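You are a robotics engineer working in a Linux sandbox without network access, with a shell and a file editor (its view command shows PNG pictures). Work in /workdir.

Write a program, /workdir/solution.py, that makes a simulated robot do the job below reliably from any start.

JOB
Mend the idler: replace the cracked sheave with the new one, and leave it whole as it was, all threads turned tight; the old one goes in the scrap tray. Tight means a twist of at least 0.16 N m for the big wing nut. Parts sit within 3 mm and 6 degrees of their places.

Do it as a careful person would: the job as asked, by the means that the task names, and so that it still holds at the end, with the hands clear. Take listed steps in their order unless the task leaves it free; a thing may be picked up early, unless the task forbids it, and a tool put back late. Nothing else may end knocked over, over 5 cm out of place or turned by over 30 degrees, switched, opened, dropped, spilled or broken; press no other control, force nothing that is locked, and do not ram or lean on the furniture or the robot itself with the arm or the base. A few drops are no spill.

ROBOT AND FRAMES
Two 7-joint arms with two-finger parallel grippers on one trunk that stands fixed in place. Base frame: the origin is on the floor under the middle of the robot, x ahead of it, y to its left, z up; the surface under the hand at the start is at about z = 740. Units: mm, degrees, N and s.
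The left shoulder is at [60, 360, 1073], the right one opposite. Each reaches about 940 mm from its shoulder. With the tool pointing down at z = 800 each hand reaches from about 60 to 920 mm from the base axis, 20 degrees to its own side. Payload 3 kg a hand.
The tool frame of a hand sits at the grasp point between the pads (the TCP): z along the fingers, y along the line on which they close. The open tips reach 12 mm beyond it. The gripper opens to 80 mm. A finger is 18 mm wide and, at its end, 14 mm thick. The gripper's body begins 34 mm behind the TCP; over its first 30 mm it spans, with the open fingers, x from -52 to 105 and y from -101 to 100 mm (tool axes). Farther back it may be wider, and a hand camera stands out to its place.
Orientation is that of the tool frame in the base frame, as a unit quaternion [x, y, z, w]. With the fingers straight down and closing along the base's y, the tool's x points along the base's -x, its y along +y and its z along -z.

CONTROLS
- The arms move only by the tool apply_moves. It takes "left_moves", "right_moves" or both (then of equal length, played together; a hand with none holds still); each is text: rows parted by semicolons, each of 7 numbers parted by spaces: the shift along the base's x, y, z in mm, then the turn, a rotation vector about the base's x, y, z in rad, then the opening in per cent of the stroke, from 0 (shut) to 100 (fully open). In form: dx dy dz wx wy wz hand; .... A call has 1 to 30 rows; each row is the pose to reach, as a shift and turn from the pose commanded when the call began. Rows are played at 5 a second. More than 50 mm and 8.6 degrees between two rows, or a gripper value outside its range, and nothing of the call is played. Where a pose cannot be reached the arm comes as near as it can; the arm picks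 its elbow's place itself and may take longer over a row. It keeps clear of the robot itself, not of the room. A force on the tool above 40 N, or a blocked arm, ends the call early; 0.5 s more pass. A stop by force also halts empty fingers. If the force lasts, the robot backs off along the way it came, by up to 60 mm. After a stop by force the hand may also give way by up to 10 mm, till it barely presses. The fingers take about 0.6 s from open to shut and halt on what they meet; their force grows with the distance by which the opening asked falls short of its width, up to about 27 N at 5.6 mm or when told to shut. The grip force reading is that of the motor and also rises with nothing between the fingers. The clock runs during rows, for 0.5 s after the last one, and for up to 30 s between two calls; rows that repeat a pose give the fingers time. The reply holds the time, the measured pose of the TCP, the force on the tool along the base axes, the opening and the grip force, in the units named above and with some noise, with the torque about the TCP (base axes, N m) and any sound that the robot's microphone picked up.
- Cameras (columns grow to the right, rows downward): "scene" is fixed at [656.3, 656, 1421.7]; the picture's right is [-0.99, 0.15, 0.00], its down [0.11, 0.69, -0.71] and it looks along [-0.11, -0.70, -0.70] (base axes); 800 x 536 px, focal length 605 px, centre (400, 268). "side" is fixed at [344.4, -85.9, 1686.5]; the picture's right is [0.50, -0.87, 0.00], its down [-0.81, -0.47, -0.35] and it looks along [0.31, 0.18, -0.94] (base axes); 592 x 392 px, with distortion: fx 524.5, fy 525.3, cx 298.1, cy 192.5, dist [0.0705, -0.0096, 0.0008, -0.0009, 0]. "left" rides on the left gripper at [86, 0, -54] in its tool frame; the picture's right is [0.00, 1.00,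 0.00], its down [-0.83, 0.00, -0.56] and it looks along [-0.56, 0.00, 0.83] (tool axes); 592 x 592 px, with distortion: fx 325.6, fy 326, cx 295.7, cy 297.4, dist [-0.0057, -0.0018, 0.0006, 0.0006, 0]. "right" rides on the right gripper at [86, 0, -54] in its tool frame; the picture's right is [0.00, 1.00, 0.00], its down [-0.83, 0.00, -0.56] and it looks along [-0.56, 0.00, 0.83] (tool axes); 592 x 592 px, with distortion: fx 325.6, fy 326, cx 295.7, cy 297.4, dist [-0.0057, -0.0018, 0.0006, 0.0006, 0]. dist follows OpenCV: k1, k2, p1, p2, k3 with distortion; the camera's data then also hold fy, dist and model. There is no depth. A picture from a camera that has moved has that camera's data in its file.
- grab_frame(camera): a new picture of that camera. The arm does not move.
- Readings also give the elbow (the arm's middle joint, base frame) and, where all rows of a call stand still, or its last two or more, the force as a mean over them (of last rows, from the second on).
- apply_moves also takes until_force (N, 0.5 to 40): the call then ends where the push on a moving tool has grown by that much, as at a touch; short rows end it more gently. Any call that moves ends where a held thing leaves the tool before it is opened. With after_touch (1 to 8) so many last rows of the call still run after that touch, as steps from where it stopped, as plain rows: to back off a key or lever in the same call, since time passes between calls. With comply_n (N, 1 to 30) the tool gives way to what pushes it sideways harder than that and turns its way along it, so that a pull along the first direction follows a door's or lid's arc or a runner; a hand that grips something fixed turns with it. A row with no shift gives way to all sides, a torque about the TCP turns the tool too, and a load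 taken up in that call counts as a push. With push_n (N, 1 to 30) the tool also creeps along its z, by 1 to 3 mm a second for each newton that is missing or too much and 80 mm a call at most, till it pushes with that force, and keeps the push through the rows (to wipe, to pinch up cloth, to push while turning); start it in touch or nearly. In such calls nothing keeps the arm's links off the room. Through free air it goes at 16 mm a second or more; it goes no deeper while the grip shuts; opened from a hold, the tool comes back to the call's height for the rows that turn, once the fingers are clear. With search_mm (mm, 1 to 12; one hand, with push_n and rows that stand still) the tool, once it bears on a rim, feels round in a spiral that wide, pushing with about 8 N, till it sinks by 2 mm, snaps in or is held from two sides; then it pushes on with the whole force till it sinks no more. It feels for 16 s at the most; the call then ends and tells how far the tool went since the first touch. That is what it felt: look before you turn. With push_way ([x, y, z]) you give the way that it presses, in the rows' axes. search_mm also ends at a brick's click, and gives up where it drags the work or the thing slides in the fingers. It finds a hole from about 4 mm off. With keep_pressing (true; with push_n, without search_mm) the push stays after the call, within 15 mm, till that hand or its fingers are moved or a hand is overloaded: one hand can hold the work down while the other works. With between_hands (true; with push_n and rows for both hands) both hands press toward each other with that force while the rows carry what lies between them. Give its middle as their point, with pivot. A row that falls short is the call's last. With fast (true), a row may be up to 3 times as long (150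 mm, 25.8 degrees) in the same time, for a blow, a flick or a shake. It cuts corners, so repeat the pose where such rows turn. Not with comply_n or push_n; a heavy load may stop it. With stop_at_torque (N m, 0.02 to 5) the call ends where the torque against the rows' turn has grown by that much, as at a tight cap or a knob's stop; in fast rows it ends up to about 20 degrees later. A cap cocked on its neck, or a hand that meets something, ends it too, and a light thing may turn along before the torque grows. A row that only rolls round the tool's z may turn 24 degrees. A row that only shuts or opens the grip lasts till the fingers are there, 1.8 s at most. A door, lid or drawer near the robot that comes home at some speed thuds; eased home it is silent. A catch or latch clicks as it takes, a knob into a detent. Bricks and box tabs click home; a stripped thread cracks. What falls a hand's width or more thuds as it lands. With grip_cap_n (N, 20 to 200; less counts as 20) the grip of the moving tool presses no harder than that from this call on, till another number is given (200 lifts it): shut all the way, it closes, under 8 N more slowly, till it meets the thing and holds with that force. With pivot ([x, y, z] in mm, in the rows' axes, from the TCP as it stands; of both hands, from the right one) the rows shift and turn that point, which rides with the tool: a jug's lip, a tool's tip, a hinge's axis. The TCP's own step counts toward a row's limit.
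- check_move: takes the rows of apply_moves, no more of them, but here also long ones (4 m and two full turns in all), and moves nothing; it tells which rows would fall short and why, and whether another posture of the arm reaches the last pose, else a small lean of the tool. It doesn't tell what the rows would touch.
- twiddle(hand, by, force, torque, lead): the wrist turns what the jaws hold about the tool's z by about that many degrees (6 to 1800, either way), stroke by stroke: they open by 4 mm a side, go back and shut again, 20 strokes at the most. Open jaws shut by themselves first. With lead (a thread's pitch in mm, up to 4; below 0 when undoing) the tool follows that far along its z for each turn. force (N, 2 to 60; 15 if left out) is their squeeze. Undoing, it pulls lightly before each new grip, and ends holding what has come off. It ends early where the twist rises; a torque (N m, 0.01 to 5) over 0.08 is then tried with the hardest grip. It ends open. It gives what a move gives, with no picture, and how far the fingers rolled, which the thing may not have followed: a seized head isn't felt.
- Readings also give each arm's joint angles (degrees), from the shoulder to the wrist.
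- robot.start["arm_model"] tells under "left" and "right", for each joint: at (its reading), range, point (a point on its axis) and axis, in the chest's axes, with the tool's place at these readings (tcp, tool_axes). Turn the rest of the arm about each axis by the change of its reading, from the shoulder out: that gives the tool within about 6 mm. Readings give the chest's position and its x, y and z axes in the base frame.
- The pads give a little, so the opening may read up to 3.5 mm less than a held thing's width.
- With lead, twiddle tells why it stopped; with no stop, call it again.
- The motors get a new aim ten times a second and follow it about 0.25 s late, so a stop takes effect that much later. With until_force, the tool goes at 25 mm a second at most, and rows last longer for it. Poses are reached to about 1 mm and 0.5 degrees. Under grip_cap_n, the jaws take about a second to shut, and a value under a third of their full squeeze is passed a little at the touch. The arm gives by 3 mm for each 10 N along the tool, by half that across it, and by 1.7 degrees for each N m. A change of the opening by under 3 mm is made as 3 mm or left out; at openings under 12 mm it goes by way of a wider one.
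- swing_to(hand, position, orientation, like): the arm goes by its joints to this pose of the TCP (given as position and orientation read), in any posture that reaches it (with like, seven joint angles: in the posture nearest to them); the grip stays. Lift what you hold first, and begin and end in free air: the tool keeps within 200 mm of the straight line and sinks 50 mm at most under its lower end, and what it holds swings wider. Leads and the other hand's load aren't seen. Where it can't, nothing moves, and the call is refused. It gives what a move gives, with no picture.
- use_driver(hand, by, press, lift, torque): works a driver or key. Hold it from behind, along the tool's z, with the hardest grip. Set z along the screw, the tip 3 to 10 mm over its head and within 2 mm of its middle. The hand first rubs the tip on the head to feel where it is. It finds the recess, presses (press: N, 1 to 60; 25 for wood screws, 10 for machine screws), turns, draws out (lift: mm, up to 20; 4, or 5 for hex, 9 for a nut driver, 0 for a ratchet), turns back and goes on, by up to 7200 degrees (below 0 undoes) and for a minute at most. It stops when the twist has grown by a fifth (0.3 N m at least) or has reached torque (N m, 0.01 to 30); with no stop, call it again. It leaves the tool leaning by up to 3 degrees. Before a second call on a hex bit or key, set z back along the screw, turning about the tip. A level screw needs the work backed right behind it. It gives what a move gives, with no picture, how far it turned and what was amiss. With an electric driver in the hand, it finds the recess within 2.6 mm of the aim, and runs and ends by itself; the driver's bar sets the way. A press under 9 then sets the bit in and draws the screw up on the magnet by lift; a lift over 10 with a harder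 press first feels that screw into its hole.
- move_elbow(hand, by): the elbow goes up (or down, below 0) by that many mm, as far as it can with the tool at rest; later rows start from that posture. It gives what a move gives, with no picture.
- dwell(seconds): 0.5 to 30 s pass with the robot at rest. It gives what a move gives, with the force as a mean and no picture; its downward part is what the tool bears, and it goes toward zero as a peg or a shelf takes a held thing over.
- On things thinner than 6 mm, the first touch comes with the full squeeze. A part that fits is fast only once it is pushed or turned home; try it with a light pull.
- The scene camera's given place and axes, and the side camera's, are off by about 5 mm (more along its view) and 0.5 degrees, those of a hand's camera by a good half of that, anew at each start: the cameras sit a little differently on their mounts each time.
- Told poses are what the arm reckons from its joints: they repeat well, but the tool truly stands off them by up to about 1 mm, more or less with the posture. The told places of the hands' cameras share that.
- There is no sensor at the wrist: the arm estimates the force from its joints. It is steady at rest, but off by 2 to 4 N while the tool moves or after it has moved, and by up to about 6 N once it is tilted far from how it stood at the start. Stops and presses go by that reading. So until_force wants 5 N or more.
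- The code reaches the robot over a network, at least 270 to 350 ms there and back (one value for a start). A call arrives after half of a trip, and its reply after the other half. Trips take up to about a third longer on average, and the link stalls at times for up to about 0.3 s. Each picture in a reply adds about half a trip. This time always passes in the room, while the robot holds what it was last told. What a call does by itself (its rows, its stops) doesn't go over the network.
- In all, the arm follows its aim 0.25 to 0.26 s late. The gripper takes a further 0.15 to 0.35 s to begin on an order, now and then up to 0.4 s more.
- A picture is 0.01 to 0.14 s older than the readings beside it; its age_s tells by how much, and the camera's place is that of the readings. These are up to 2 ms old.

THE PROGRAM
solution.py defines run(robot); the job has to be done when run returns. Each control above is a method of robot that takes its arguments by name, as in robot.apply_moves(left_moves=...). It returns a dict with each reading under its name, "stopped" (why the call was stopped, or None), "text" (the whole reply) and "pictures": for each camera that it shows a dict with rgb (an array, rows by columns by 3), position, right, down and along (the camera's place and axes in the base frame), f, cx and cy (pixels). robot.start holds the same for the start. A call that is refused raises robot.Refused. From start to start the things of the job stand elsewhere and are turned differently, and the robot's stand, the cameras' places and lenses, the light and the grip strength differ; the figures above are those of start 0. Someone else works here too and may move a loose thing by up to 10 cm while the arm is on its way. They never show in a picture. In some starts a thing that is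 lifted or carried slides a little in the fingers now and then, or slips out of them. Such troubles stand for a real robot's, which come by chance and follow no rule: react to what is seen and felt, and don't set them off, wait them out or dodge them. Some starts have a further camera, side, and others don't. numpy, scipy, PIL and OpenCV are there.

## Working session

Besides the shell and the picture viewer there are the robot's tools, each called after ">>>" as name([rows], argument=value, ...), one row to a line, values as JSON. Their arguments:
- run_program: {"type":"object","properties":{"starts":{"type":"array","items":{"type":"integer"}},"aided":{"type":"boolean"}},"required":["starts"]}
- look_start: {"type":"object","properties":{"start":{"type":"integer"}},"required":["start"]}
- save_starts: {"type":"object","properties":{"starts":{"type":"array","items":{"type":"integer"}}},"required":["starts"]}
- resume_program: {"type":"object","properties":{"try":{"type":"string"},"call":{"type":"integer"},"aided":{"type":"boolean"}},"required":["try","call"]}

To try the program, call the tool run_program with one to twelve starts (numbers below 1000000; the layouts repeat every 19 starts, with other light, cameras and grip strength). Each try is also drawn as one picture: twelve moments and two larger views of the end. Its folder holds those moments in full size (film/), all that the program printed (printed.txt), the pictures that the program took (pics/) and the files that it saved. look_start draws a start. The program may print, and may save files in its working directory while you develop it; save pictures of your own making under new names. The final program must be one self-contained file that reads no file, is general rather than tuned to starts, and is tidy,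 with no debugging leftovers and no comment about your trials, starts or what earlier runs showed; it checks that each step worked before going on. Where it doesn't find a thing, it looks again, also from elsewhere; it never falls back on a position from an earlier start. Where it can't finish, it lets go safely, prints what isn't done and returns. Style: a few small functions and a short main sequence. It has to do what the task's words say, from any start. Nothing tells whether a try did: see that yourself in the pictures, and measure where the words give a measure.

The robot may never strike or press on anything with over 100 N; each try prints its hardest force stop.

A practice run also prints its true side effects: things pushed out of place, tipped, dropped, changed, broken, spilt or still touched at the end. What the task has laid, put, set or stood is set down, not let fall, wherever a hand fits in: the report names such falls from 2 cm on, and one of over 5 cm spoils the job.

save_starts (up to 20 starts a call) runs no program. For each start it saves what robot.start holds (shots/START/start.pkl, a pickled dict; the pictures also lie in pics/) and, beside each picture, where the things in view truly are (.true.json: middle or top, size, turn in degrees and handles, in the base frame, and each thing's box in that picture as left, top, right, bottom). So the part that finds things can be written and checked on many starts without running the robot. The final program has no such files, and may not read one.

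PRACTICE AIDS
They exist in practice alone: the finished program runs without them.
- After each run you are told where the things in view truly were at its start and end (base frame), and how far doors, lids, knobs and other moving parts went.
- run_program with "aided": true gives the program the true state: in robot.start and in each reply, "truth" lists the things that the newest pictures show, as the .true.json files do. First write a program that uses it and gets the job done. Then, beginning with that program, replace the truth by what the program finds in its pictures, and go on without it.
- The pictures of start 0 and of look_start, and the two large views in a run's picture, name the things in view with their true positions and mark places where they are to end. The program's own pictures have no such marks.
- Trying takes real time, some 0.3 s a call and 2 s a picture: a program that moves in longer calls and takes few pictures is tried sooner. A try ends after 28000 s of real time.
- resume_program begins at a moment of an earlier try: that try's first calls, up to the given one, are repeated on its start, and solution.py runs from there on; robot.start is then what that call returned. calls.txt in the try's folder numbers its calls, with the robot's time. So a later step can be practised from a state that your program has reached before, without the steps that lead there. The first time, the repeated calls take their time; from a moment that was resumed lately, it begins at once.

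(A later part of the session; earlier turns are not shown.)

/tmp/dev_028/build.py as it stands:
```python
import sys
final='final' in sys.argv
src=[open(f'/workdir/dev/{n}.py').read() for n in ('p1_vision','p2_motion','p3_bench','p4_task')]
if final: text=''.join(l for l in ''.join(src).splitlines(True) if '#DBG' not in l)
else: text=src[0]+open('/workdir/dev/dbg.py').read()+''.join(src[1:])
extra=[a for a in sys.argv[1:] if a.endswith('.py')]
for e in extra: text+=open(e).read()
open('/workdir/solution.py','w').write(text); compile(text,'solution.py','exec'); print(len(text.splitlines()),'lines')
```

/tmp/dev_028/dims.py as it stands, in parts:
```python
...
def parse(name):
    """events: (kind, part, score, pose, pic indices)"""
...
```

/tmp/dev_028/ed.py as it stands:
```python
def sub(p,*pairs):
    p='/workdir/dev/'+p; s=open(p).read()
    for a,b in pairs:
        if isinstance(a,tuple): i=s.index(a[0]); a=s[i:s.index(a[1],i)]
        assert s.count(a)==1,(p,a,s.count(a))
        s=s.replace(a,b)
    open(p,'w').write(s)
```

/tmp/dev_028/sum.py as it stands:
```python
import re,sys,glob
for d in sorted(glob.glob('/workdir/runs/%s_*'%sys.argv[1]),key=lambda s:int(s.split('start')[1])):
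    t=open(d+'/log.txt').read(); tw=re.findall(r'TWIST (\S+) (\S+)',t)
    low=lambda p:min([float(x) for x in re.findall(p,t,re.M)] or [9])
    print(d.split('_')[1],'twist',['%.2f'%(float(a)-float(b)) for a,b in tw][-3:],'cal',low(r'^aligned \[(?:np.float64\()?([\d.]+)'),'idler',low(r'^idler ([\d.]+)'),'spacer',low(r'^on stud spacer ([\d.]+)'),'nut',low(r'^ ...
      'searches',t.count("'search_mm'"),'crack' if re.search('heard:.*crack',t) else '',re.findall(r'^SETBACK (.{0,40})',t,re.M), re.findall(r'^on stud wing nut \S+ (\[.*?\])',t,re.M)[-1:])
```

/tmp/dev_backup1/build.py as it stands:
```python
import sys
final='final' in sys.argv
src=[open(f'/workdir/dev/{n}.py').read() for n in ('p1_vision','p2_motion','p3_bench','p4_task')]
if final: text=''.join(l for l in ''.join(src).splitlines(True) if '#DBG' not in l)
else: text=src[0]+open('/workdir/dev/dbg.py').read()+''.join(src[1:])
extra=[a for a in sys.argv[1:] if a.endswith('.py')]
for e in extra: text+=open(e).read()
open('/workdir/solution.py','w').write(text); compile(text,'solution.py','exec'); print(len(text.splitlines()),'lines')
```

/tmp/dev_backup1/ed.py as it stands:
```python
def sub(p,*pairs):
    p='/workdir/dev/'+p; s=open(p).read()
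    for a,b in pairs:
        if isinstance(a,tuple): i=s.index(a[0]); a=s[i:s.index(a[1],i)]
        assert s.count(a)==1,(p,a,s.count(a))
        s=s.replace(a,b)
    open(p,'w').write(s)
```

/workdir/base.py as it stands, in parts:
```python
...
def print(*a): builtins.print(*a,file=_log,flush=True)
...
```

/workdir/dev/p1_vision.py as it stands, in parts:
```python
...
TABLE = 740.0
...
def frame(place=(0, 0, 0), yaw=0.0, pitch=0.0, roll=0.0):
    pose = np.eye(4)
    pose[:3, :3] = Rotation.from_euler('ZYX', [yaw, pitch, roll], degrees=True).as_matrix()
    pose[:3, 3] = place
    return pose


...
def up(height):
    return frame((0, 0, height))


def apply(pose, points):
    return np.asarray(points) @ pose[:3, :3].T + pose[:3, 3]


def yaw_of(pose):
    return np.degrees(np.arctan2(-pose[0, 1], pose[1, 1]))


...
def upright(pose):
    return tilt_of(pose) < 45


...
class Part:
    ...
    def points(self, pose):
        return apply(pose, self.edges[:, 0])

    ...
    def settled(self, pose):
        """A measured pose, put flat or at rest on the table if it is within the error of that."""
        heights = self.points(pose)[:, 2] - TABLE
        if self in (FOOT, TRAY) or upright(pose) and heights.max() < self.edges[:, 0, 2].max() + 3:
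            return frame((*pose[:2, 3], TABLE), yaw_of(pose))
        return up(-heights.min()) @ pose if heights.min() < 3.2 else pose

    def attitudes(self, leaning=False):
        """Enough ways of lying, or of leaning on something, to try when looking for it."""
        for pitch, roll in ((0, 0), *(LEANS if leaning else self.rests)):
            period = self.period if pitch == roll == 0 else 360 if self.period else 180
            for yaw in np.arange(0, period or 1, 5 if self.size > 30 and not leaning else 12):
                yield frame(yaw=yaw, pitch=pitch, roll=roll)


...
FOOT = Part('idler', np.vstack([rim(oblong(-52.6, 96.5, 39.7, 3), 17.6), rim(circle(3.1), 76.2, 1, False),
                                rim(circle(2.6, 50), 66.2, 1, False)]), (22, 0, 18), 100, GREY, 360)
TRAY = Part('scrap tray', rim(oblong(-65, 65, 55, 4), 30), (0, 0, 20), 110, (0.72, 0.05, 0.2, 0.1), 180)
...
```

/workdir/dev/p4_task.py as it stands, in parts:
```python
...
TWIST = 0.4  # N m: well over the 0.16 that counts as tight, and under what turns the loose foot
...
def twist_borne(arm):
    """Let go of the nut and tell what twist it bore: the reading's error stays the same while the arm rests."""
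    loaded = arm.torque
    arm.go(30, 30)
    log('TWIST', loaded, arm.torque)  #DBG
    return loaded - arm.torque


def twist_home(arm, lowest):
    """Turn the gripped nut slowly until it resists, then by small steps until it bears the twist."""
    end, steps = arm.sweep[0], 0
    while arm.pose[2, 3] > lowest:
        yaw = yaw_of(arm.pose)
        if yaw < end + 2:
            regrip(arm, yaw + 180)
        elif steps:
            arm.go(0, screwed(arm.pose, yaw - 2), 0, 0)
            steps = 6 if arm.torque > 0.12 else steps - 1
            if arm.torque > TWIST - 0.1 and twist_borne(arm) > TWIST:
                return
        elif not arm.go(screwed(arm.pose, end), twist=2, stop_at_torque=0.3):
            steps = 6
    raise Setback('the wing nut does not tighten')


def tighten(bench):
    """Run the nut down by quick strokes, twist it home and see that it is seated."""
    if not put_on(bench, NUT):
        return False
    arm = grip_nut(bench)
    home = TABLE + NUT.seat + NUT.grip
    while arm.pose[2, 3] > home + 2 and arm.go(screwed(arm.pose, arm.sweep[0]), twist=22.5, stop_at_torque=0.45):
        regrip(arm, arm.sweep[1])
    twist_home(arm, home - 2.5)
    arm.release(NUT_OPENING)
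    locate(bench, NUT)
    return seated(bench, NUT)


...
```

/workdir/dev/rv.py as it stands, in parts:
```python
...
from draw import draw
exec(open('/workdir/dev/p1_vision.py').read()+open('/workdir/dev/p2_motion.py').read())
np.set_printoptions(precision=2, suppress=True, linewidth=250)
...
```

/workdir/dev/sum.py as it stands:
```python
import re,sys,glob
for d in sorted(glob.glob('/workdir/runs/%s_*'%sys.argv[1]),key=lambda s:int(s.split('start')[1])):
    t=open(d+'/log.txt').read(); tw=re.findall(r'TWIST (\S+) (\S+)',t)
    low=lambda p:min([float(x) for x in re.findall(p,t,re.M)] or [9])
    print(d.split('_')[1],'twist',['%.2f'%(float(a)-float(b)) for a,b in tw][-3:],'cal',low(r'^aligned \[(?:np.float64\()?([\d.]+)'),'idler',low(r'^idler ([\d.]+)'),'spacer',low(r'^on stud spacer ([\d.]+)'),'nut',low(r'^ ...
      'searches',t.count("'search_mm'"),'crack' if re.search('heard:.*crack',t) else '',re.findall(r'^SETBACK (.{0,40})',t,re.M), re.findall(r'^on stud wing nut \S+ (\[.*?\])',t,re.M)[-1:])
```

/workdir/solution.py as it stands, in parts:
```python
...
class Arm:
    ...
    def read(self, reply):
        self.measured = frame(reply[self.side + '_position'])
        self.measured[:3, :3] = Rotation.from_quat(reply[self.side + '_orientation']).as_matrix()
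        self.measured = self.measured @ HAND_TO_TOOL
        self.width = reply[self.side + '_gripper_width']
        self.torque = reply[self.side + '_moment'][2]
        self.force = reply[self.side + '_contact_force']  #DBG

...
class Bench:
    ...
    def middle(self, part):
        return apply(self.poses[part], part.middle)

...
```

>>> run_program(starts=[38,39,40,41,42,43,44,45,46,47,48,49])

```text
start 38: the program ran to its end; ended at 660 s after 303 calls; force stops 0; side effects: none; picture: runs/030_start38/film.png
truly, at the start (base frame, mm): idler foot middle [635.0, -3.0, 778.0], turned -30.0 degrees; sheave middle [719.0, -180.0, 759.0], turned 37.0 degrees; idler spacer middle [616.0, 8.0, 787.0], turned -30.0 degrees; yellow cable guard middle [637.0, -5.0, 796.0], turned -30.0 degrees; big wing nut middle [616.0, 8.0, 811.0], turned -30.0 degrees; cracked sheave middle [616.0, 8.0, 773.0], turned -30.0 degrees; scrap tray top [650.0, 255.0, 744.0], turned -90.0 degrees; scrap tray middle [650.0, 255.0, 755.0], turned -90.0 degrees; sheave board middle [708.0, -218.0, 748.0], turned -69.0 degrees; idler leaflet middle [865.0, 36.0, 885.0], turned -88.0 degrees
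truly, at the end (base frame, mm): idler foot middle [634.0, -3.0, 778.0], turned -29.0 degrees; sheave middle [614.0, 7.0, 773.0], turned 38.0 degrees; idler spacer middle [615.0, 7.0, 787.0], turned -43.0 degrees; yellow cable guard middle [636.0, -5.0, 796.0], turned -29.0 degrees; big wing nut middle [615.0, 8.0, 811.0], turned 47.0 degrees; cracked sheave middle [649.0, 255.0, 753.0], turned -28.0 degrees; scrap tray top [650.0, 255.0, 744.0], turned -90.0 degrees; scrap tray middle [650.0, 255.0, 755.0], turned -90.0 degrees; duster middle [724.0, 629.0, 760.0], its own corners [[654.0, 543.0, 741.0], [752.0, 586.0, 741.0], [819.0, 748.0, 758.0], [701.0, 562.0, 798.0]], 27% lying open; sheave board middle [708.0, -218.0, 748.0], turned -69.0 degrees
truly, parts that move: brown box lid turns from 90 (shut) to 0 (open) degrees: 0 at the start, 0 to 0 on the way, 0 at the end; brown box left lid wing turns from 90 (shut) to 0 (open) degrees: 0 at the start, 0 to 0 on the way, 0 at the end
The idler is mended.

start 39: the program ran to its end; ended at 686 s after 318 calls; force stops 0; side effects: none; picture: runs/030_start39/film.png
truly, at the start (base frame, mm): idler foot middle [735.0, 60.0, 778.0], turned -25.0 degrees; sheave middle [741.0, -119.0, 759.0], turned -25.0 degrees; idler spacer middle [715.0, 69.0, 787.0], turned -25.0 degrees; yellow cable guard middle [738.0, 58.0, 796.0], turned -25.0 degrees; big wing nut middle [715.0, 69.0, 811.0], turned -25.0 degrees; cracked sheave middle [715.0, 69.0, 773.0], turned -25.0 degrees; scrap tray top [700.0, 305.0, 744.0], turned -90.0 degrees; scrap tray middle [700.0, 305.0, 755.0], turned -90.0 degrees; sheave board middle [777.0, -108.0, 748.0], turned -93.0 degrees
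truly, at the end (base frame, mm): idler foot middle [734.0, 60.0, 778.0], turned -27.0 degrees; sheave middle [714.0, 70.0, 773.0], turned -27.0 degrees; yellow cable guard middle [737.0, 58.0, 796.0], turned -27.0 degrees; big wing nut middle [714.0, 70.0, 811.0], turned 44.0 degrees; cracked sheave middle [698.0, 304.0, 753.0], turned -25.0 degrees; scrap tray top [700.0, 305.0, 744.0], turned -90.0 degrees; scrap tray middle [700.0, 305.0, 755.0], turned -90.0 degrees
The idler is mended.

start 40: the program ran to its end; ended at 684 s after 325 calls; force stops 0; side effects: none; picture: runs/030_start40/film.png
truly, at the start (base frame, mm): idler foot middle [734.0, 134.0, 778.0], turned -47.0 degrees; sheave middle [721.0, -18.0, 757.0], turned 124.0 degrees; idler spacer middle [719.0, 150.0, 787.0], turned -47.0 degrees; yellow cable guard middle [736.0, 132.0, 796.0], turned -47.0 degrees; big wing nut middle [719.0, 150.0, 811.0], turned -47.0 degrees; cracked sheave middle [719.0, 150.0, 773.0], turned -47.0 degrees; scrap tray top [700.0, 355.0, 744.0], turned -90.0 degrees; sheave board middle [766.0, -75.0, 748.0], turned -89.0 degrees; scrap tray middle [700.0, 355.0, 755.0], turned -90.0 degrees; idler leaflet middle [915.0, 119.0, 885.0], turned -90.0 degrees
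truly, at the end (base frame, mm): idler foot middle [734.0, 135.0, 778.0], turned -47.0 degrees; sheave middle [719.0, 151.0, 773.0], turned 130.0 degrees; yellow cable guard middle [736.0, 133.0, 796.0], turned -47.0 degrees; big wing nut middle [719.0, 151.0, 811.0], turned 43.0 degrees; cracked sheave middle [699.0, 355.0, 753.0], turned -47.0 degrees; scrap tray top [700.0, 355.0, 744.0], turned -90.0 degrees; scrap tray middle [700.0, 355.0, 755.0], turned -90.0 degrees
fit the new sheave: the new sheave is not where it was; trying again
The idler is mended.

start 41: the program ran to its end; ended at 717 s after 331 calls; force stops 0; side effects: none; picture: runs/030_start41/film.png
truly, at the start (base frame, mm): idler foot middle [718.0, -26.0, 778.0], turned -79.0 degrees; sheave middle [662.0, -172.0, 757.0], turned 131.0 degrees; idler spacer middle [714.0, -5.0, 787.0], turned -79.0 degrees; yellow cable guard middle [718.0, -29.0, 796.0], turned -79.0 degrees; big wing nut middle [714.0, -5.0, 811.0], turned -79.0 degrees; cracked sheave middle [714.0, -5.0, 773.0], turned -79.0 degrees; scrap tray top [700.0, 205.0, 744.0], turned -90.0 degrees; scrap tray middle [700.0, 205.0, 755.0], turned -90.0 degrees; sheave board middle [700.0, -215.0, 748.0], turned -62.0 degrees; idler leaflet middle [914.0, 13.0, 885.0], turned -91.0 degrees
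truly, at the end (base frame, mm): idler foot middle [718.0, -26.0, 778.0], turned -79.0 degrees; sheave middle [714.0, -4.0, 773.0], turned 109.0 degrees; yellow cable guard middle [719.0, -29.0, 796.0], turned -79.0 degrees; big wing nut middle [714.0, -4.0, 811.0], turned 85.0 degrees; cracked sheave middle [699.0, 206.0, 753.0], turned -59.0 degrees; scrap tray top [700.0, 205.0, 744.0], turned -90.0 degrees; sheave board middle [700.0, -215.0, 748.0], turned -62.0 degrees; scrap tray middle [700.0, 205.0, 755.0], turned -90.0 degrees
The idler is mended.

start 42: the program ran to its end; ended at 720 s after 327 calls; force stops 0; side effects: none; picture: runs/030_start42/film.png
truly, at the start (base frame, mm): idler foot middle [662.0, -127.0, 778.0], turned -100.0 degrees; sheave middle [734.0, -337.0, 758.0], turned 137.0 degrees; idler spacer middle [666.0, -105.0, 787.0], turned -100.0 degrees; yellow cable guard middle [662.0, -130.0, 796.0], turned -100.0 degrees; big wing nut middle [666.0, -105.0, 811.0], turned -100.0 degrees; cracked sheave middle [666.0, -105.0, 773.0], turned -100.0 degrees; scrap tray top [700.0, 155.0, 744.0], turned -90.0 degrees; scrap tray middle [700.0, 155.0, 755.0], turned -90.0 degrees; sheave board middle [679.0, -298.0, 748.0], turned -70.0 degrees
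truly, at the end (base frame, mm): idler foot middle [661.0, -126.0, 778.0], turned -99.0 degrees; sheave middle [664.0, -105.0, 773.0], turned 166.0 degrees; idler spacer middle [664.0, -104.0, 787.0], turned -99.0 degrees; yellow cable guard middle [661.0, -129.0, 796.0], turned -99.0 degrees; big wing nut middle [664.0, -104.0, 811.0], turned 88.0 degrees; cracked sheave middle [699.0, 155.0, 753.0], turned -120.0 degrees; scrap tray top [700.0, 155.0, 744.0], turned -90.0 degrees; sheave board middle [679.0, -298.0, 748.0], turned -70.0 degrees; duster middle [774.0, 529.0, 760.0], its own corners [[704.0, 443.0, 741.0], [802.0, 486.0, 741.0], [869.0, 648.0, 758.0], [751.0, 462.0, 798.0]], 27% lying open
fit the cable guard: the jaws missed the cable guard; trying again
fit the cable guard: the cable guard had to be drawn clear first; trying again
The idler is mended.

start 43: the program ran to its end; ended at 679 s after 303 calls; force stops 0; side effects: none; picture: runs/030_start43/film.png
truly, at the start (base frame, mm): idler foot middle [714.0, -15.0, 778.0], turned -116.0 degrees; sheave middle [679.0, -205.0, 759.0], turned 81.0 degrees; idler spacer middle [723.0, 5.0, 787.0], turned -116.0 degrees; yellow cable guard middle [712.0, -18.0, 796.0], turned -116.0 degrees; big wing nut middle [723.0, 5.0, 811.0], turned -116.0 degrees; cracked sheave middle [723.0, 5.0, 773.0], turned -116.0 degrees; scrap tray top [650.0, 255.0, 744.0], turned -90.0 degrees; scrap tray middle [650.0, 255.0, 755.0], turned -90.0 degrees; sheave board middle [709.0, -189.0, 748.0], turned -69.0 degrees; idler leaflet middle [874.0, 29.0, 885.0], turned -91.0 degrees
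truly, at the end (base frame, mm): idler foot middle [713.0, -14.0, 778.0], turned -116.0 degrees; sheave middle [722.0, 5.0, 773.0], turned 80.0 degrees; yellow cable guard middle [711.0, -17.0, 796.0], turned -116.0 degrees; big wing nut middle [722.0, 5.0, 811.0], turned -137.0 degrees; cracked sheave middle [649.0, 254.0, 753.0], turned -115.0 degrees; scrap tray top [650.0, 255.0, 744.0], turned -90.0 degrees; scrap tray middle [650.0, 255.0, 755.0], turned -90.0 degrees; duster middle [724.0, 629.0, 760.0], its own corners [[654.0, 543.0, 741.0], [752.0, 586.0, 741.0], [819.0, 748.0, 758.0], [701.0, 562.0, 798.0]], 27% lying open; sheave board middle [709.0, -189.0, 748.0], turned -69.0 degrees
The idler is mended.

start 44: the program ran to its end; ended at 752 s after 350 calls; force stops 0; side effects: none; picture: runs/030_start44/film.png
truly, at the start (base frame, mm): idler foot middle [681.0, -16.0, 778.0], turned -119.0 degrees; sheave middle [615.0, -168.0, 749.0], turned -35.0 degrees; idler spacer middle [692.0, 3.0, 787.0], turned -119.0 degrees; yellow cable guard middle [680.0, -18.0, 796.0], turned -119.0 degrees; big wing nut middle [692.0, 3.0, 811.0], turned -119.0 degrees; cracked sheave middle [692.0, 3.0, 773.0], turned -119.0 degrees; scrap tray top [650.0, 255.0, 744.0], turned -90.0 degrees; scrap tray middle [650.0, 255.0, 755.0], turned -90.0 degrees; sheave board middle [704.0, -184.0, 748.0], turned -71.0 degrees
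truly, at the end (base frame, mm): idler foot middle [681.0, -16.0, 778.0], turned -119.0 degrees; sheave middle [693.0, 3.0, 773.0], turned -34.0 degrees; yellow cable guard middle [681.0, -19.0, 796.0], turned -119.0 degrees; big wing nut middle [692.0, 3.0, 811.0], turned -134.0 degrees; cracked sheave middle [650.0, 255.0, 753.0], turned -119.0 degrees; scrap tray top [650.0, 255.0, 744.0], turned -90.0 degrees; scrap tray middle [650.0, 255.0, 755.0], turned -90.0 degrees; duster middle [724.0, 629.0, 760.0], its own corners [[654.0, 543.0, 741.0], [752.0, 586.0, 741.0], [819.0, 748.0, 758.0], [701.0, 562.0, 798.0]], 27% lying open; sheave board middle [704.0, -184.0, 748.0], turned -71.0 degrees
truly, parts that move: brown box lid flap turns from 90 (shut) to 0 (open) degrees: 0 at the start, 0 to 0 on the way, 0 at the end
fit the new sheave: the new sheave slipped; trying again
fit the wing nut: the wing nut is not where it was; trying again
The idler is mended.

start 45: the program ran to its end; ended at 699 s after 319 calls; force stops 0; side effects: none; picture: runs/030_start45/film.png
truly, at the start (base frame, mm): idler foot middle [582.0, -34.0, 778.0], turned -102.0 degrees; sheave middle [670.0, -166.0, 759.0], turned 23.0 degrees; yellow cable guard middle [581.0, -37.0, 796.0], turned -102.0 degrees; big wing nut middle [586.0, -13.0, 811.0], turned -102.0 degrees; cracked sheave middle [586.0, -13.0, 773.0], turned -102.0 degrees; scrap tray top [598.0, 231.0, 744.0], turned -92.0 degrees; scrap tray middle [598.0, 231.0, 755.0], turned -92.0 degrees; idler leaflet middle [871.0, 14.0, 885.0], turned -90.0 degrees; sheave board middle [702.0, -190.0, 748.0], turned -80.0 degrees; duster middle [724.0, 579.0, 760.0], its own corners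 [[654.0, 493.0, 741.0], [752.0, 536.0, 741.0], [819.0, 698.0, 758.0], [701.0, 512.0, 798.0]], 27% lying open
truly, at the end (base frame, mm): idler foot middle [582.0, -34.0, 778.0], turned -102.0 degrees; sheave middle [587.0, -13.0, 773.0], turned 33.0 degrees; yellow cable guard middle [582.0, -37.0, 796.0], turned -102.0 degrees; big wing nut middle [587.0, -13.0, 811.0], turned 85.0 degrees; cracked sheave middle [597.0, 231.0, 753.0], turned -124.0 degrees; scrap tray top [598.0, 231.0, 744.0], turned -92.0 degrees; scrap tray middle [598.0, 231.0, 755.0], turned -92.0 degrees; duster middle [724.0, 579.0, 760.0], its own corners [[654.0, 493.0, 741.0], [752.0, 536.0, 741.0], [819.0, 698.0, 758.0], [701.0, 512.0, 798.0]], 27% lying open; sheave board middle [702.0, -190.0, 748.0], turned -80.0 degrees
The idler is mended.

start 46: the program ran to its end; ended at 659 s after 305 calls; force stops 0; side effects: none; picture: runs/030_start46/film.png
truly, at the start (base frame, mm): idler foot middle [666.0, 36.0, 778.0], turned -102.0 degrees; sheave middle [713.0, -141.0, 759.0], turned -16.0 degrees; yellow cable guard middle [665.0, 33.0, 796.0], turned -102.0 degrees; big wing nut middle [670.0, 57.0, 811.0], turned -102.0 degrees; cracked sheave middle [670.0, 57.0, 773.0], turned -102.0 degrees; scrap tray top [700.0, 305.0, 744.0], turned -90.0 degrees; scrap tray middle [700.0, 305.0, 755.0], turned -90.0 degrees; sheave board middle [669.0, -127.0, 748.0], turned -79.0 degrees; idler leaflet middle [916.0, 43.0, 885.0], turned -87.0 degrees
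truly, at the end (base frame, mm): idler foot middle [665.0, 36.0, 778.0], turned -101.0 degrees; sheave middle [670.0, 57.0, 773.0], turned 25.0 degrees; yellow cable guard middle [665.0, 34.0, 796.0], turned -101.0 degrees; big wing nut middle [670.0, 58.0, 811.0], turned 47.0 degrees; cracked sheave middle [700.0, 304.0, 753.0], turned -122.0 degrees; scrap tray top [700.0, 305.0, 744.0], turned -90.0 degrees; scrap tray middle [700.0, 305.0, 755.0], turned -90.0 degrees
The idler is mended.

start 47: the program ran to its end; ended at 648 s after 312 calls; force stops 0; side effects: none; picture: runs/030_start47/film.png
truly, at the start (base frame, mm): idler foot middle [638.0, 85.0, 778.0], turned -50.0 degrees; sheave middle [713.0, -101.0, 757.0], turned 64.0 degrees; idler spacer middle [624.0, 102.0, 787.0], turned -50.0 degrees; yellow cable guard middle [640.0, 83.0, 796.0], turned -50.0 degrees; big wing nut middle [624.0, 102.0, 811.0], turned -50.0 degrees; cracked sheave middle [624.0, 102.0, 773.0], turned -50.0 degrees; scrap tray top [700.0, 355.0, 744.0], turned -90.0 degrees; sheave board middle [769.0, -113.0, 748.0], turned -92.0 degrees; scrap tray middle [700.0, 355.0, 755.0], turned -90.0 degrees
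truly, at the end (base frame, mm): idler foot middle [638.0, 85.0, 778.0], turned -50.0 degrees; sheave middle [625.0, 102.0, 773.0], turned 62.0 degrees; yellow cable guard middle [641.0, 83.0, 796.0], turned -50.0 degrees; big wing nut middle [624.0, 102.0, 811.0], turned 43.0 degrees; cracked sheave middle [699.0, 354.0, 753.0], turned -50.0 degrees; scrap tray top [700.0, 355.0, 744.0], turned -90.0 degrees; scrap tray middle [700.0, 355.0, 755.0], turned -90.0 degrees
fit the spacer: the spacer is not where it was; trying again
The idler is mended.

start 48: the program ran to its end; ended at 740 s after 335 calls; force stops 0; side effects: none; picture: runs/030_start48/film.png
truly, at the start (base frame, mm): idler foot middle [749.0, 75.0, 778.0], turned -127.0 degrees; sheave middle [691.0, -136.0, 759.0], turned -124.0 degrees; idler spacer middle [762.0, 93.0, 787.0], turned -127.0 degrees; yellow cable guard middle [747.0, 73.0, 796.0], turned -127.0 degrees; big wing nut middle [762.0, 93.0, 811.0], turned -127.0 degrees; cracked sheave middle [762.0, 93.0, 773.0], turned -127.0 degrees; scrap tray top [700.0, 305.0, 744.0], turned -90.0 degrees; sheave board middle [680.0, -178.0, 748.0], turned -53.0 degrees; scrap tray middle [700.0, 305.0, 755.0], turned -90.0 degrees
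truly, at the end (base frame, mm): idler foot middle [749.0, 75.0, 778.0], turned -126.0 degrees; sheave middle [761.0, 93.0, 773.0], turned -122.0 degrees; idler spacer middle [762.0, 93.0, 787.0], turned -130.0 degrees; yellow cable guard middle [748.0, 73.0, 796.0], turned -126.0 degrees; big wing nut middle [762.0, 93.0, 811.0], turned 43.0 degrees; cracked sheave middle [699.0, 305.0, 753.0], turned -126.0 degrees; scrap tray top [700.0, 305.0, 744.0], turned -90.0 degrees; scrap tray middle [700.0, 305.0, 755.0], turned -90.0 degrees; sheave board middle [680.0, -178.0, 748.0], turned -53.0 degrees
fit the new sheave: the new sheave is not where it was; trying again
The idler is mended.

start 49: the program ran to its end; ended at 692 s after 328 calls; force stops 0; side effects: none; picture: runs/030_start49/film.png
truly, at the start (base frame, mm): idler foot middle [591.0, -40.0, 778.0], turned -128.0 degrees; sheave middle [663.0, -181.0, 749.0], turned 63.0 degrees; yellow cable guard middle [589.0, -43.0, 796.0], turned -128.0 degrees; big wing nut middle [605.0, -23.0, 811.0], turned -128.0 degrees; cracked sheave middle [605.0, -23.0, 773.0], turned -128.0 degrees; scrap tray top [700.0, 205.0, 744.0], turned -90.0 degrees; sheave board middle [705.0, -260.0, 748.0], turned -88.0 degrees; scrap tray middle [700.0, 205.0, 755.0], turned -90.0 degrees; idler leaflet middle [909.0, -100.0, 885.0], turned -92.0 degrees
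truly, at the end (base frame, mm): idler foot middle [591.0, -40.0, 778.0], turned -128.0 degrees; sheave middle [604.0, -23.0, 773.0], turned 113.0 degrees; yellow cable guard middle [589.0, -43.0, 796.0], turned -128.0 degrees; big wing nut middle [604.0, -23.0, 811.0], turned -95.0 degrees; cracked sheave middle [698.0, 206.0, 753.0], turned -128.0 degrees; scrap tray top [700.0, 205.0, 744.0], turned -90.0 degrees; sheave board middle [705.0, -260.0, 748.0], turned -88.0 degrees; scrap tray middle [700.0, 205.0, 755.0], turned -90.0 degrees; duster middle [774.0, 579.0, 760.0], its own corners [[704.0, 493.0, 741.0], [802.0, 536.0, 741.0], [869.0, 698.0, 758.0], [751.0, 512.0, 798.0]], 27% lying open
fit the new sheave: the new sheave is not where it was; trying again
The idler is mended.
```

```bash
cd /workdir && export PYTHONPATH=$PYTHONPATH:/workdir/dev && python3 dev/sum.py 030 | cut -c1-260
```

```text
start38 twist ['0.55'] cal 0.63 idler 0.53 spacer 0.49 nut 0.57 0.54 searches 1  [] ['[-0.0 0.2 60.6 y76.1 t-0.2,-0.2]']
start39 twist ['0.39', '0.95'] cal 0.62 idler 0.53 spacer 0.56 nut 0.6 0.59 searches 1  [] ['[-0.1 -0.0 59.8 y70.4 t-0.2,0.2]']
start40 twist ['0.56'] cal 0.55 idler 0.56 spacer 0.44 nut 0.56 0.54 searches 1  ['the new sheave is not where it was'] ['[-0.0 -0.2 59.8 y89.7 t0.1,-0.0]']
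start41 twist ['0.30', '0.20', '0.63'] cal 0.56 idler 0.52 spacer 0.41 nut 0.5 0.54 searches 0  [] ['[0.1 -0.3 60.5 y163.7 t-0.8,-0.0]']
start42 twist ['0.59'] cal 0.54 idler 0.49 spacer 0.44 nut 0.48 0.53 searches 1  ['the jaws missed the cable guard', 'the cable guard had to be drawn clear fi'] ['[0.1 -0.1 61.0 y5.6 t-0.2,-0.9]']
start43 twist ['0.69'] cal 0.55 idler 0.5 spacer 0.42 nut 0.5 0.55 searches 2  [] ['[-0.2 0.2 59.9 y159.6 t0.5,-0.5]']
start44 twist ['0.28', '0.30', '0.70'] cal 0.56 idler 0.49 spacer 0.4 nut 0.47 0.52 searches 1  ['the new sheave slipped', 'the wing nut is not where it was'] ['[-0.2 -0.0 59.8 y166.1 t0.3,-1.1]']
start45 twist ['0.26', '0.24', '0.48'] cal 0.56 idler 0.51 spacer 0.47 nut 0.53 0.57 searches 0  [] ['[0.2 -0.5 60.5 y5.8 t0.0,-0.1]']
start46 twist ['0.55'] cal 0.56 idler 0.57 spacer 0.42 nut 0.51 0.54 searches 0  [] ['[0.0 -0.0 60.5 y147.7 t0.1,0.4]']
start47 twist ['0.32', '0.60'] cal 0.63 idler 0.51 spacer 0.56 nut 0.55 0.54 searches 0  ['the spacer is not where it was'] ['[-0.1 -0.1 59.9 y92.6 t-0.3,-0.0]']
start48 twist ['0.26', '0.30', '0.58'] cal 0.51 idler 0.52 spacer 0.37 nut 0.45 0.57 searches 2  ['the new sheave is not where it was'] ['[0.1 0.0 60.4 y169.0 t0.3,-0.0]']
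start49 twist ['0.55'] cal 0.6 idler 0.52 spacer 0.45 nut 0.49 0.54 searches 0  ['the new sheave is not where it was'] ['[-0.0 0.3 60.0 y33.3 t-0.1,0.1]']
```

```bash
cd /workdir && n=$(grep -n 'SETBACK' runs/030_start42/log.txt | head -1 | cut -d: -f1); sed -n "$((n-12)),$((n+22))p" runs/030_start42/log.txt | sed 's/ E \[[^]]*\]//' | cut -c1-210; grep -n 'set down cable guard' runs/030_start42/log.txt
```

```text
  go r t398 [575.0 -278.0 890.0 y0.0 t0.0,-0.0] -> [575.9 -278.4 889.9 y0.2 t-0.1,-0.1] w 39.2 F [0.5, 0.6, 0.2] Mz -0.04  
  pic 51 r [575.4 -278.5 890.2 y0.0 t0.0,-0.0]
  go r t400 [575.0 -198.0 890.0 y0.0 t-0.0,-0.0] -> [575.2 -196.8 889.7 y0.1 t0.0,-0.1] w 39.2 F [0.2, -0.3, 2.2] Mz -0.14  
  pic 52 r [574.5 -197.5 890.0 y-0.0 t-0.0,-0.3]
find cable guard 0.91 [556.2 -212.9 741.0 y-99.1 t-8.2,0.7]  
grip cable guard [550.4 -237.4 755.1 y80.9 t-8.2,0.7] intrusion -1.5
  go r t406 [544.0 -236.9 799.6 y80.9 t-8.2,0.7] -> [544.7 -236.6 799.1 y81.2 t-8.2,0.6] w 47.2 F [1.4, -1.2, 0.0] Mz -0.02  
  pic 53 r [544.1 -237.1 799.8 y81.0 t-8.2,0.7]
pick cable guard 0.80 [556.1 -214.1 742.5 y-99.3 t-8.2,0.7] 
  go r t408 [546.8 -238.3 778.9 y80.9 t-8.2,0.7] -> [547.5 -238.2 778.6 y81.2 t-8.2,0.6] w 47.2 F [0.0, 0.3, 0.6] Mz 0.01  
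  go r t410 [550.3 -238.6 755.1 y80.9 t-8.2,0.7] -> [550.9 -238.5 757.3 y81.2 t-8.2,0.8] w 47.2 F [0.0, 0.6, 0.7] Mz -0.02 {'until_force': 8} stopped in row 8 (right hand): the force on the tool changed by as m
  go r t412 [550.9 -238.5 757.3 y81.2 t-8.2,0.8] -> [550.8 -238.0 759.7 y81.0 t-8.5,0.7] w 0.0 F [0.4, -0.6, 4.8] Mz -0.07  
SETBACK the jaws missed the cable guard
== fit the cable guard
  go r t415 [550.9 -238.5 862.0 y81.2 t-8.2,0.8] -> [551.3 -238.4 862.3 y81.1 t-8.4,0.6] w 39.9 F [-1.0, -0.3, 0.8] Mz -0.02  
  go r t419 [576.7 -277.5 890.0 y0.0 t-0.0,0.0] -> [577.5 -277.0 890.6 y-0.3 t-0.5,-0.1] w 39.9 F [-0.6, 0.0, -0.6] Mz 0.01  
  pic 54 r [576.5 -277.3 890.4 y-0.4 t-0.3,-0.1]
  go r t421 [576.7 -197.5 890.0 y-0.0 t0.0,-0.0] -> [576.9 -197.8 889.9 y0.0 t0.3,0.3] w 39.9 F [0.3, -2.0, -0.8] Mz 0.05  
  pic 55 r [576.0 -197.9 889.9 y-0.0 t0.3,0.2]
find cable guard 0.91 [570.7 -214.9 741.1 y-99.3 t-0.6,-0.4]  
grip cable guard [566.6 -239.6 753.0 y80.7 t0.0,0.0] intrusion -5.0
drag cable guard [566.6 -239.6 759.7 y0.7 t0.0,0.0] intrusion -11.7 shift [-10.42 -59.09   0.  ]
  go r t425 [576.0 -197.9 889.9 y-0.0 t0.3,0.2] -> [576.7 -197.8 889.8 y0.1 t0.3,0.2] w 0.0 F [0.1, -1.0, -0.2] Mz 0.04  
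  go r t427 [566.6 -239.6 774.7 y0.7 t0.0,0.0] -> [567.9 -239.5 774.7 y1.0 t-0.3,-0.0] w 0.0 F [0.1, -0.7, 1.8] Mz -0.04  
  go r t429 [566.6 -239.6 754.0 y0.7 t0.0,0.0] -> [567.6 -239.3 760.3 y1.0 t-0.3,-0.0] w 0.0 F [0.9, -0.9, 1.5] Mz 0.1 {'until_force': 5} stopped in row 7 (right hand): the force on the tool changed by as much 
  go r t432 [557.2 -298.4 760.3 y1.0 t-0.3,-0.0] -> [558.1 -297.6 759.9 y1.0 t-0.3,-0.0] w 0.0 F [1.6, 3.4, 6.4] Mz -0.1 {'push_n': 5} 
  go r t433 [558.1 -297.6 862.0 y1.0 t-0.3,-0.0] -> [556.6 -298.7 859.5 y1.0 t-0.3,-0.0] w 0.0 F [-1.1, -0.5, 0.4] Mz 0.03  
SETBACK the cable guard had to be drawn clear first
== fit the cable guard
  go r t435 [558.1 -297.6 862.0 y1.0 t-0.3,-0.0] -> [556.7 -298.4 859.9 y1.0 t-0.3,-0.0] w 39.9 F [-1.2, -0.8, -0.1] Mz 0.01  
  go r t436 [581.2 -338.7 890.0 y0.0 t-0.0,-0.0] -> [579.9 -339.3 888.1 y-0.0 t0.2,-0.2] w 39.9 F [-0.4, 0.7, -0.9] Mz -0.17  
  pic 56 r [579.5 -339.6 888.0 y-0.2 t0.2,-0.1]
  go r t438 [581.2 -258.7 890.0 y-0.0 t0.0,-0.0] -> [581.9 -258.0 889.4 y-0.1 t0.2,-0.0] w 39.9 F [0.1, -2.6, 0.7] Mz 0.04  
  pic 57 r [580.8 -258.5 889.5 y-0.2 t0.2,-0.1]
find cable guard 0.92 [562.1 -271.5 740.3 y-99.2 t-7.4,0.7]  
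124:set down cable guard [550.0 -238.0 753.0 y80.8 t0.0,0.0] intrusion -5.0
```

```bash
cd /workdir && for f in runs/02[37]_*/log.txt runs/030_*/log.txt; do grep -B1 '^grip' $f | grep -v '^--' | paste - - | awk -v f=$(dirname $f | xargs basename) '{print f, $0}'; done | grep -v 'grip.* t-\?0\.0,-\?0\.0\]' | sed 's/intrusion/i/' | awk '{ $1=$1; print }' | grep -v 'on stud' | cut -c1-170 | head -70
```

```text
023_start19 find new sheave 0.93 [719.1 -179.7 750.5 y-0.0 t-0.9,-0.4] grip new sheave [718.7 -179.8 771.5 y-0.0 t-0.9,-0.4] i -9.0
023_start20 find new sheave 0.91 [740.7 -118.3 750.3 y0.0 t-0.5,-1.0] grip new sheave [740.6 -118.7 771.2 y-0.0 t-0.5,-1.0] i -10.0
023_start21 find new sheave 0.92 [720.7 -20.8 749.0 y-0.1 t-0.7,18.2] grip new sheave [720.5 -14.2 767.8 y0.0 t-0.7,18.2] i -3.7
023_start22 find new sheave 0.95 [663.7 -174.6 748.7 y-2.9 t-9.5,16.6] grip new sheave [660.2 -168.6 768.1 y0.1 t-9.5,16.6] i -4.2
023_start23 find new sheave 0.91 [733.0 -333.6 749.6 y-0.9 t5.9,-18.2] grip new sheave [735.1 -340.2 768.1 y0.0 t5.9,-18.2] i -3.7
023_start24 find new sheave 0.92 [679.6 -204.7 750.1 y-0.0 t-0.3,-0.0] grip new sheave [679.5 -204.7 771.1 y-0.0 t-0.3,-0.0] i -9.1
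023_start26 find new sheave 0.92 [672.0 -166.0 749.8 y0.0 t-0.8,-0.4] grip new sheave [671.7 -166.1 770.8 y0.0 t-0.8,-0.4] i -8.2
023_start27 find new sheave 0.93 [713.0 -140.4 749.7 y-0.0 t-0.9,-0.2] grip new sheave [712.6 -140.4 770.7 y-0.0 t-0.9,-0.2] i -8.6
023_start28 find new sheave 0.96 [717.1 -101.7 749.1 y-0.3 t-19.5,0.4] grip new sheave [710.1 -101.5 768.2 y-0.0 t-19.5,0.4] i -8.8
023_start29 find new sheave 0.92 [690.6 -136.1 751.1 y0.0 t-0.2,-0.6] grip new sheave [690.5 -136.3 772.1 y-0.0 t-0.2,-0.6] i -9.4
027_start1007 find new sheave 0.93 [719.5 -179.3 750.8 y0.0 t-0.7,-0.7] grip new sheave [719.3 -179.6 771.8 y-0.0 t-0.7,-0.7] i -8.9
027_start123456 find new sheave 0.93 [667.8 -230.6 750.2 y-0.0 t-0.6,0.1] grip new sheave [667.6 -230.6 771.2 y-0.0 t-0.6,0.1] i -9.1
027_start2031 find new sheave 0.90 [760.1 -219.0 751.0 y-0.0 t-0.7,-0.2] grip new sheave [759.8 -219.1 772.0 y-0.0 t-0.7,-0.2] i -10.0
027_start31 find new sheave 0.93 [745.9 -112.9 750.7 y0.0 t-0.4,-0.6] grip new sheave [745.7 -113.1 771.7 y-0.0 t-0.4,-0.6] i -10.0
027_start32 find new sheave 0.93 [666.7 -230.5 750.2 y-0.0 t-0.5,-0.3] grip new sheave [666.5 -230.6 771.2 y-0.0 t-0.5,-0.3] i -9.4
027_start34 find new sheave 0.93 [630.9 -45.5 750.2 y0.0 t-0.3,0.2] grip new sheave [630.8 -45.5 771.2 y0.0 t-0.3,0.2] i -9.3
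027_start36 find new sheave 0.91 [760.5 -219.7 750.2 y0.0 t-0.7,-0.5] grip new sheave [760.2 -219.8 771.2 y0.0 t-0.7,-0.5] i -9.4
027_start36 find wing nut 0.46 [580.6 -143.4 748.8 y126.4 t65.1,-24.2] grip wing nut [595.2 -150.0 754.7 y-24.3 t-18.2,8.1] i 14.7
027_start36 find wing nut 0.53 [576.6 -171.5 749.1 y144.1 t64.6,-25.1] grip wing nut [591.1 -178.3 754.7 y-25.2 t-18.0,8.4] i -3.2
027_start36 find wing nut 0.48 [581.3 -201.1 750.7 y119.8 t-57.9,30.7]DOWN grip wing nut [569.5 -194.0 754.7 y-31.1 t-17.0,10.2] i -2.9
027_start36 find wing nut 0.50 [580.3 -201.5 750.8 y118.6 t-56.9,31.8]DOWN grip wing nut [568.6 -194.2 754.7 y-32.2 t-16.8,10.5] i -3.0
027_start36 find wing nut 0.51 [580.6 -200.7 748.7 y126.5 t50.8,-38.9] grip wing nut [591.4 -209.4 754.7 y141.0 t15.4,-12.4] i -3.5
027_start37 find new sheave 0.90 [689.6 -250.1 748.4 y0.6 t4.7,16.6] grip new sheave [691.3 -244.1 767.5 y-0.0 t4.7,16.6] i -4.6
027_start77777 find new sheave 0.93 [690.1 -135.7 751.0 y0.0 t-0.4,-0.5] grip new sheave [690.0 -135.9 772.0 y-0.0 t-0.4,-0.5] i -9.3
030_start38 find new sheave 0.91 [718.8 -180.0 750.4 y-0.0 t-0.8,-0.4] grip new sheave [718.5 -180.1 771.4 y-0.0 t-0.8,-0.4] i -8.8
030_start39 find new sheave 0.91 [741.9 -118.9 750.4 y0.0 t-0.5,-0.5] grip new sheave [741.7 -119.1 771.4 y0.0 t-0.5,-0.5] i -9.7
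030_start40 find new sheave 0.91 [720.2 -20.5 748.2 y-2.4 t-0.7,17.7] grip new sheave [720.0 -14.1 767.6 y0.1 t-0.7,17.7] i -3.9
030_start41 find new sheave 0.95 [662.6 -174.4 749.2 y-1.4 t-9.4,16.9] grip new sheave [659.2 -168.3 768.2 y0.0 t-9.4,16.9] i -4.3
030_start42 find new sheave 0.89 [731.8 -335.2 750.3 y-0.9 t5.8,-16.5] grip new sheave [733.9 -341.2 767.5 y-10.3 t5.8,-16.5] i -4.5
030_start42 find cable guard 0.91 [556.2 -212.9 741.0 y-99.1 t-8.2,0.7] grip cable guard [550.4 -237.4 755.1 y80.9 t-8.2,0.7] i -1.5
030_start43 find new sheave 0.91 [679.3 -204.4 749.9 y0.0 t-0.2,-0.5] grip new sheave [679.2 -204.5 770.9 y-0.0 t-0.2,-0.5] i -8.5
030_start45 find new sheave 0.92 [670.5 -164.9 749.9 y0.0 t-0.5,-0.3] grip new sheave [670.4 -165.0 770.9 y0.0 t-0.5,-0.3] i -8.5
030_start46 find new sheave 0.92 [714.6 -140.9 750.2 y-0.0 t-1.5,-0.4] grip new sheave [714.1 -141.0 771.2 y-0.0 t-1.5,-0.4] i -9.1
030_start47 find new sheave 0.95 [716.9 -101.7 749.4 y-0.6 t-19.6,0.3] grip new sheave [709.9 -101.6 768.2 y-0.0 t-19.6,0.3] i -8.8
030_start48 find new sheave 0.91 [690.9 -135.8 750.3 y0.0 t-1.0,-1.1] grip new sheave [690.5 -136.2 771.3 y-0.0 t-1.0,-1.1] i -8.0
```

```bash
cd /workdir && export PYTHONPATH=$PYTHONPATH:/workdir/dev && python3 - <<'E'
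from ed import sub
sub('p1_vision.py',
(("        heights = self.points(pose)[:, 2] - TABLE\n","\n    def attitudes"),
"""        if self in (FOOT, TRAY) or upright(pose) and apply(pose, self.middle)[2] < TABLE + self.middle[2] + 2.5:
            return frame((*pose[:2, 3], TABLE), yaw_of(pose))
        gap = self.points(pose)[:, 2].min() - TABLE
        return up(-gap) @ pose if gap < 3.2 else pose
"""))
sub('p4_task.py',
("""            if arm.torque > TWIST - 0.1 and twist_borne(arm) > TWIST:
                return
""","""            twist = twist_borne(arm) if arm.torque > TWIST - 0.1 else 0
            if twist > TWIST:
                return twist
"""),
('"""Turn the gripped nut slowly until it resists, then by small steps until it bears the twist."""',
 '"""Turn the gripped nut slowly until it resists, then by small steps until it is tight; returns the twist."""'),
("    twist_home(arm, home - 2.5)\n","    print('The wing nut bears a twist of %.2f N m.' % twist_home(arm, home - 2.5))\n"))
E
echo "heights of flat parts as found (should be 740):"; cat runs/02[37]_*/log.txt runs/030_*/log.txt | grep '^find \(spacer\|cable guard\|wing nut\|cracked sheave\|new sheave\)' | python3 -c "
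import sys,re,collections,numpy as np
d=collections.defaultdict(list)
for l in sys.stdin:
    m=re.match(r'find (.*?) (\d\.\d\d) \[\S+ \S+ (\S+) y\S+ t(\S+),(\S+)\]',l)
    if m and float(m[2])>0.45 and np.hypot(float(m[4]),float(m[5]))<12 and float(m[3])<747: d[m[1]].append(float(m[3]))
for k,v in d.items(): print(k,len(v),np.percentile(v,[0,5,50,95,100]))"
python3 dev/build.py final && python3 -m pyflakes solution.py 2>/dev/null; grep -n 'DBG\|log(\|truth\|show(\|open(' solution.py; awk 'length>120' solution.py | wc -l; grep -n '#' solution.py | grep -v '# ---' | cut -c1-150
```

```text
heights of flat parts as found (should be 740):
cracked sheave 74 [739.2   743.565 744.1   744.8   745.9  ]
spacer 38 [738.4  738.97 739.8  740.6  742.2 ]
cable guard 39 [738.9  739.67 740.6  741.1  741.6 ]
wing nut 40 [738.6   739.295 739.9   740.605 741.3  ]
new sheave 23 [739.6  740.1  740.4  740.99 741.3 ]
1140 lines
205:        self.light = np.log(smooth[..., 1])
206:        tint = blur(np.log(smooth[..., ::2]) - self.light[..., None], 1.0)
0
127:    middle: tuple        # the middle of its body
128:    size: float          # about how wide it looks
129:    colour: tuple        # log red and log blue against the table's green, and the spread of each
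130:    period: int          # the turn after which it looks the same; 0 if it is round
131:    rests: tuple = ()    # the pitches and rolls, other than upright, at which it can lie on a level top
132:    seat: float = 0.0    # the height of its underside above the table when it is fitted
133:    grip: float = 0.0    # the TCP's height above its underside when it is held
134:    width: float = 0.0   # across the jaws
366:        if part is NUT:  # its barrel fits at any spin and either way up
376:CLEAR = 862.0  # TCP height at which a carried part passes over everything
377:REACH = 775.0  # from the shoulder, level
407:        self.sweep = np.array([-90, 90]) - 20 * self.sign  # yaws for work on the stud
408:        self.yaws = np.array([-115, 115]) - 35 * self.sign  # yaws the wrist can take
412:        self.load = self.held = None  # the part being carried, and its pose in the hand
535:        self.stack = [OLD, SPACER, GUARD, NUT]  # what is on the stud
536:        self.fallen = set()  # the parts that fell and have not been set down since
537:        self.missed = None  # the part that the last grip failed to take
641:SURE = {FOOT: 0.42, TRAY: 0.6, OLD: 0.55, NEW: 0.55, SPACER: 0.55, GUARD: 0.55, NUT: 0.37}  # scores in a search
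642:AS_EXPECTED = 0.26  # the score that confirms a thing where it should be
652:        if part in (NUT, SPACER):  # too small to know by shape from afar, so what lies by itself comes first
787:    if part is NUT:  # by the tips of its wings, with the fingertips down on the table
876:    backward = part is NUT and arm.held[0, 2] > 0  # then it is turned about, to be gripped from its other side
920:TWIST = 0.4  # N m: well over the 0.16 that counts as tight, and under what turns the loose foot
```

```bash
cd /workdir && export PYTHONPATH=$PYTHONPATH:/workdir/dev && python3 - <<'E'
from ed import sub
sub('p1_vision.py',("self.middle[2] + 2.5:","self.middle[2] + 3:"))
E
python3 dev/build.py final && python3 -c "import ast;ast.parse(open('solution.py').read())" && cp solution.py /tmp/sol_031.py && md5sum solution.py
```

```text
1140 lines
c0af947c9e399a6eb393a7a63873d079  solution.py
```

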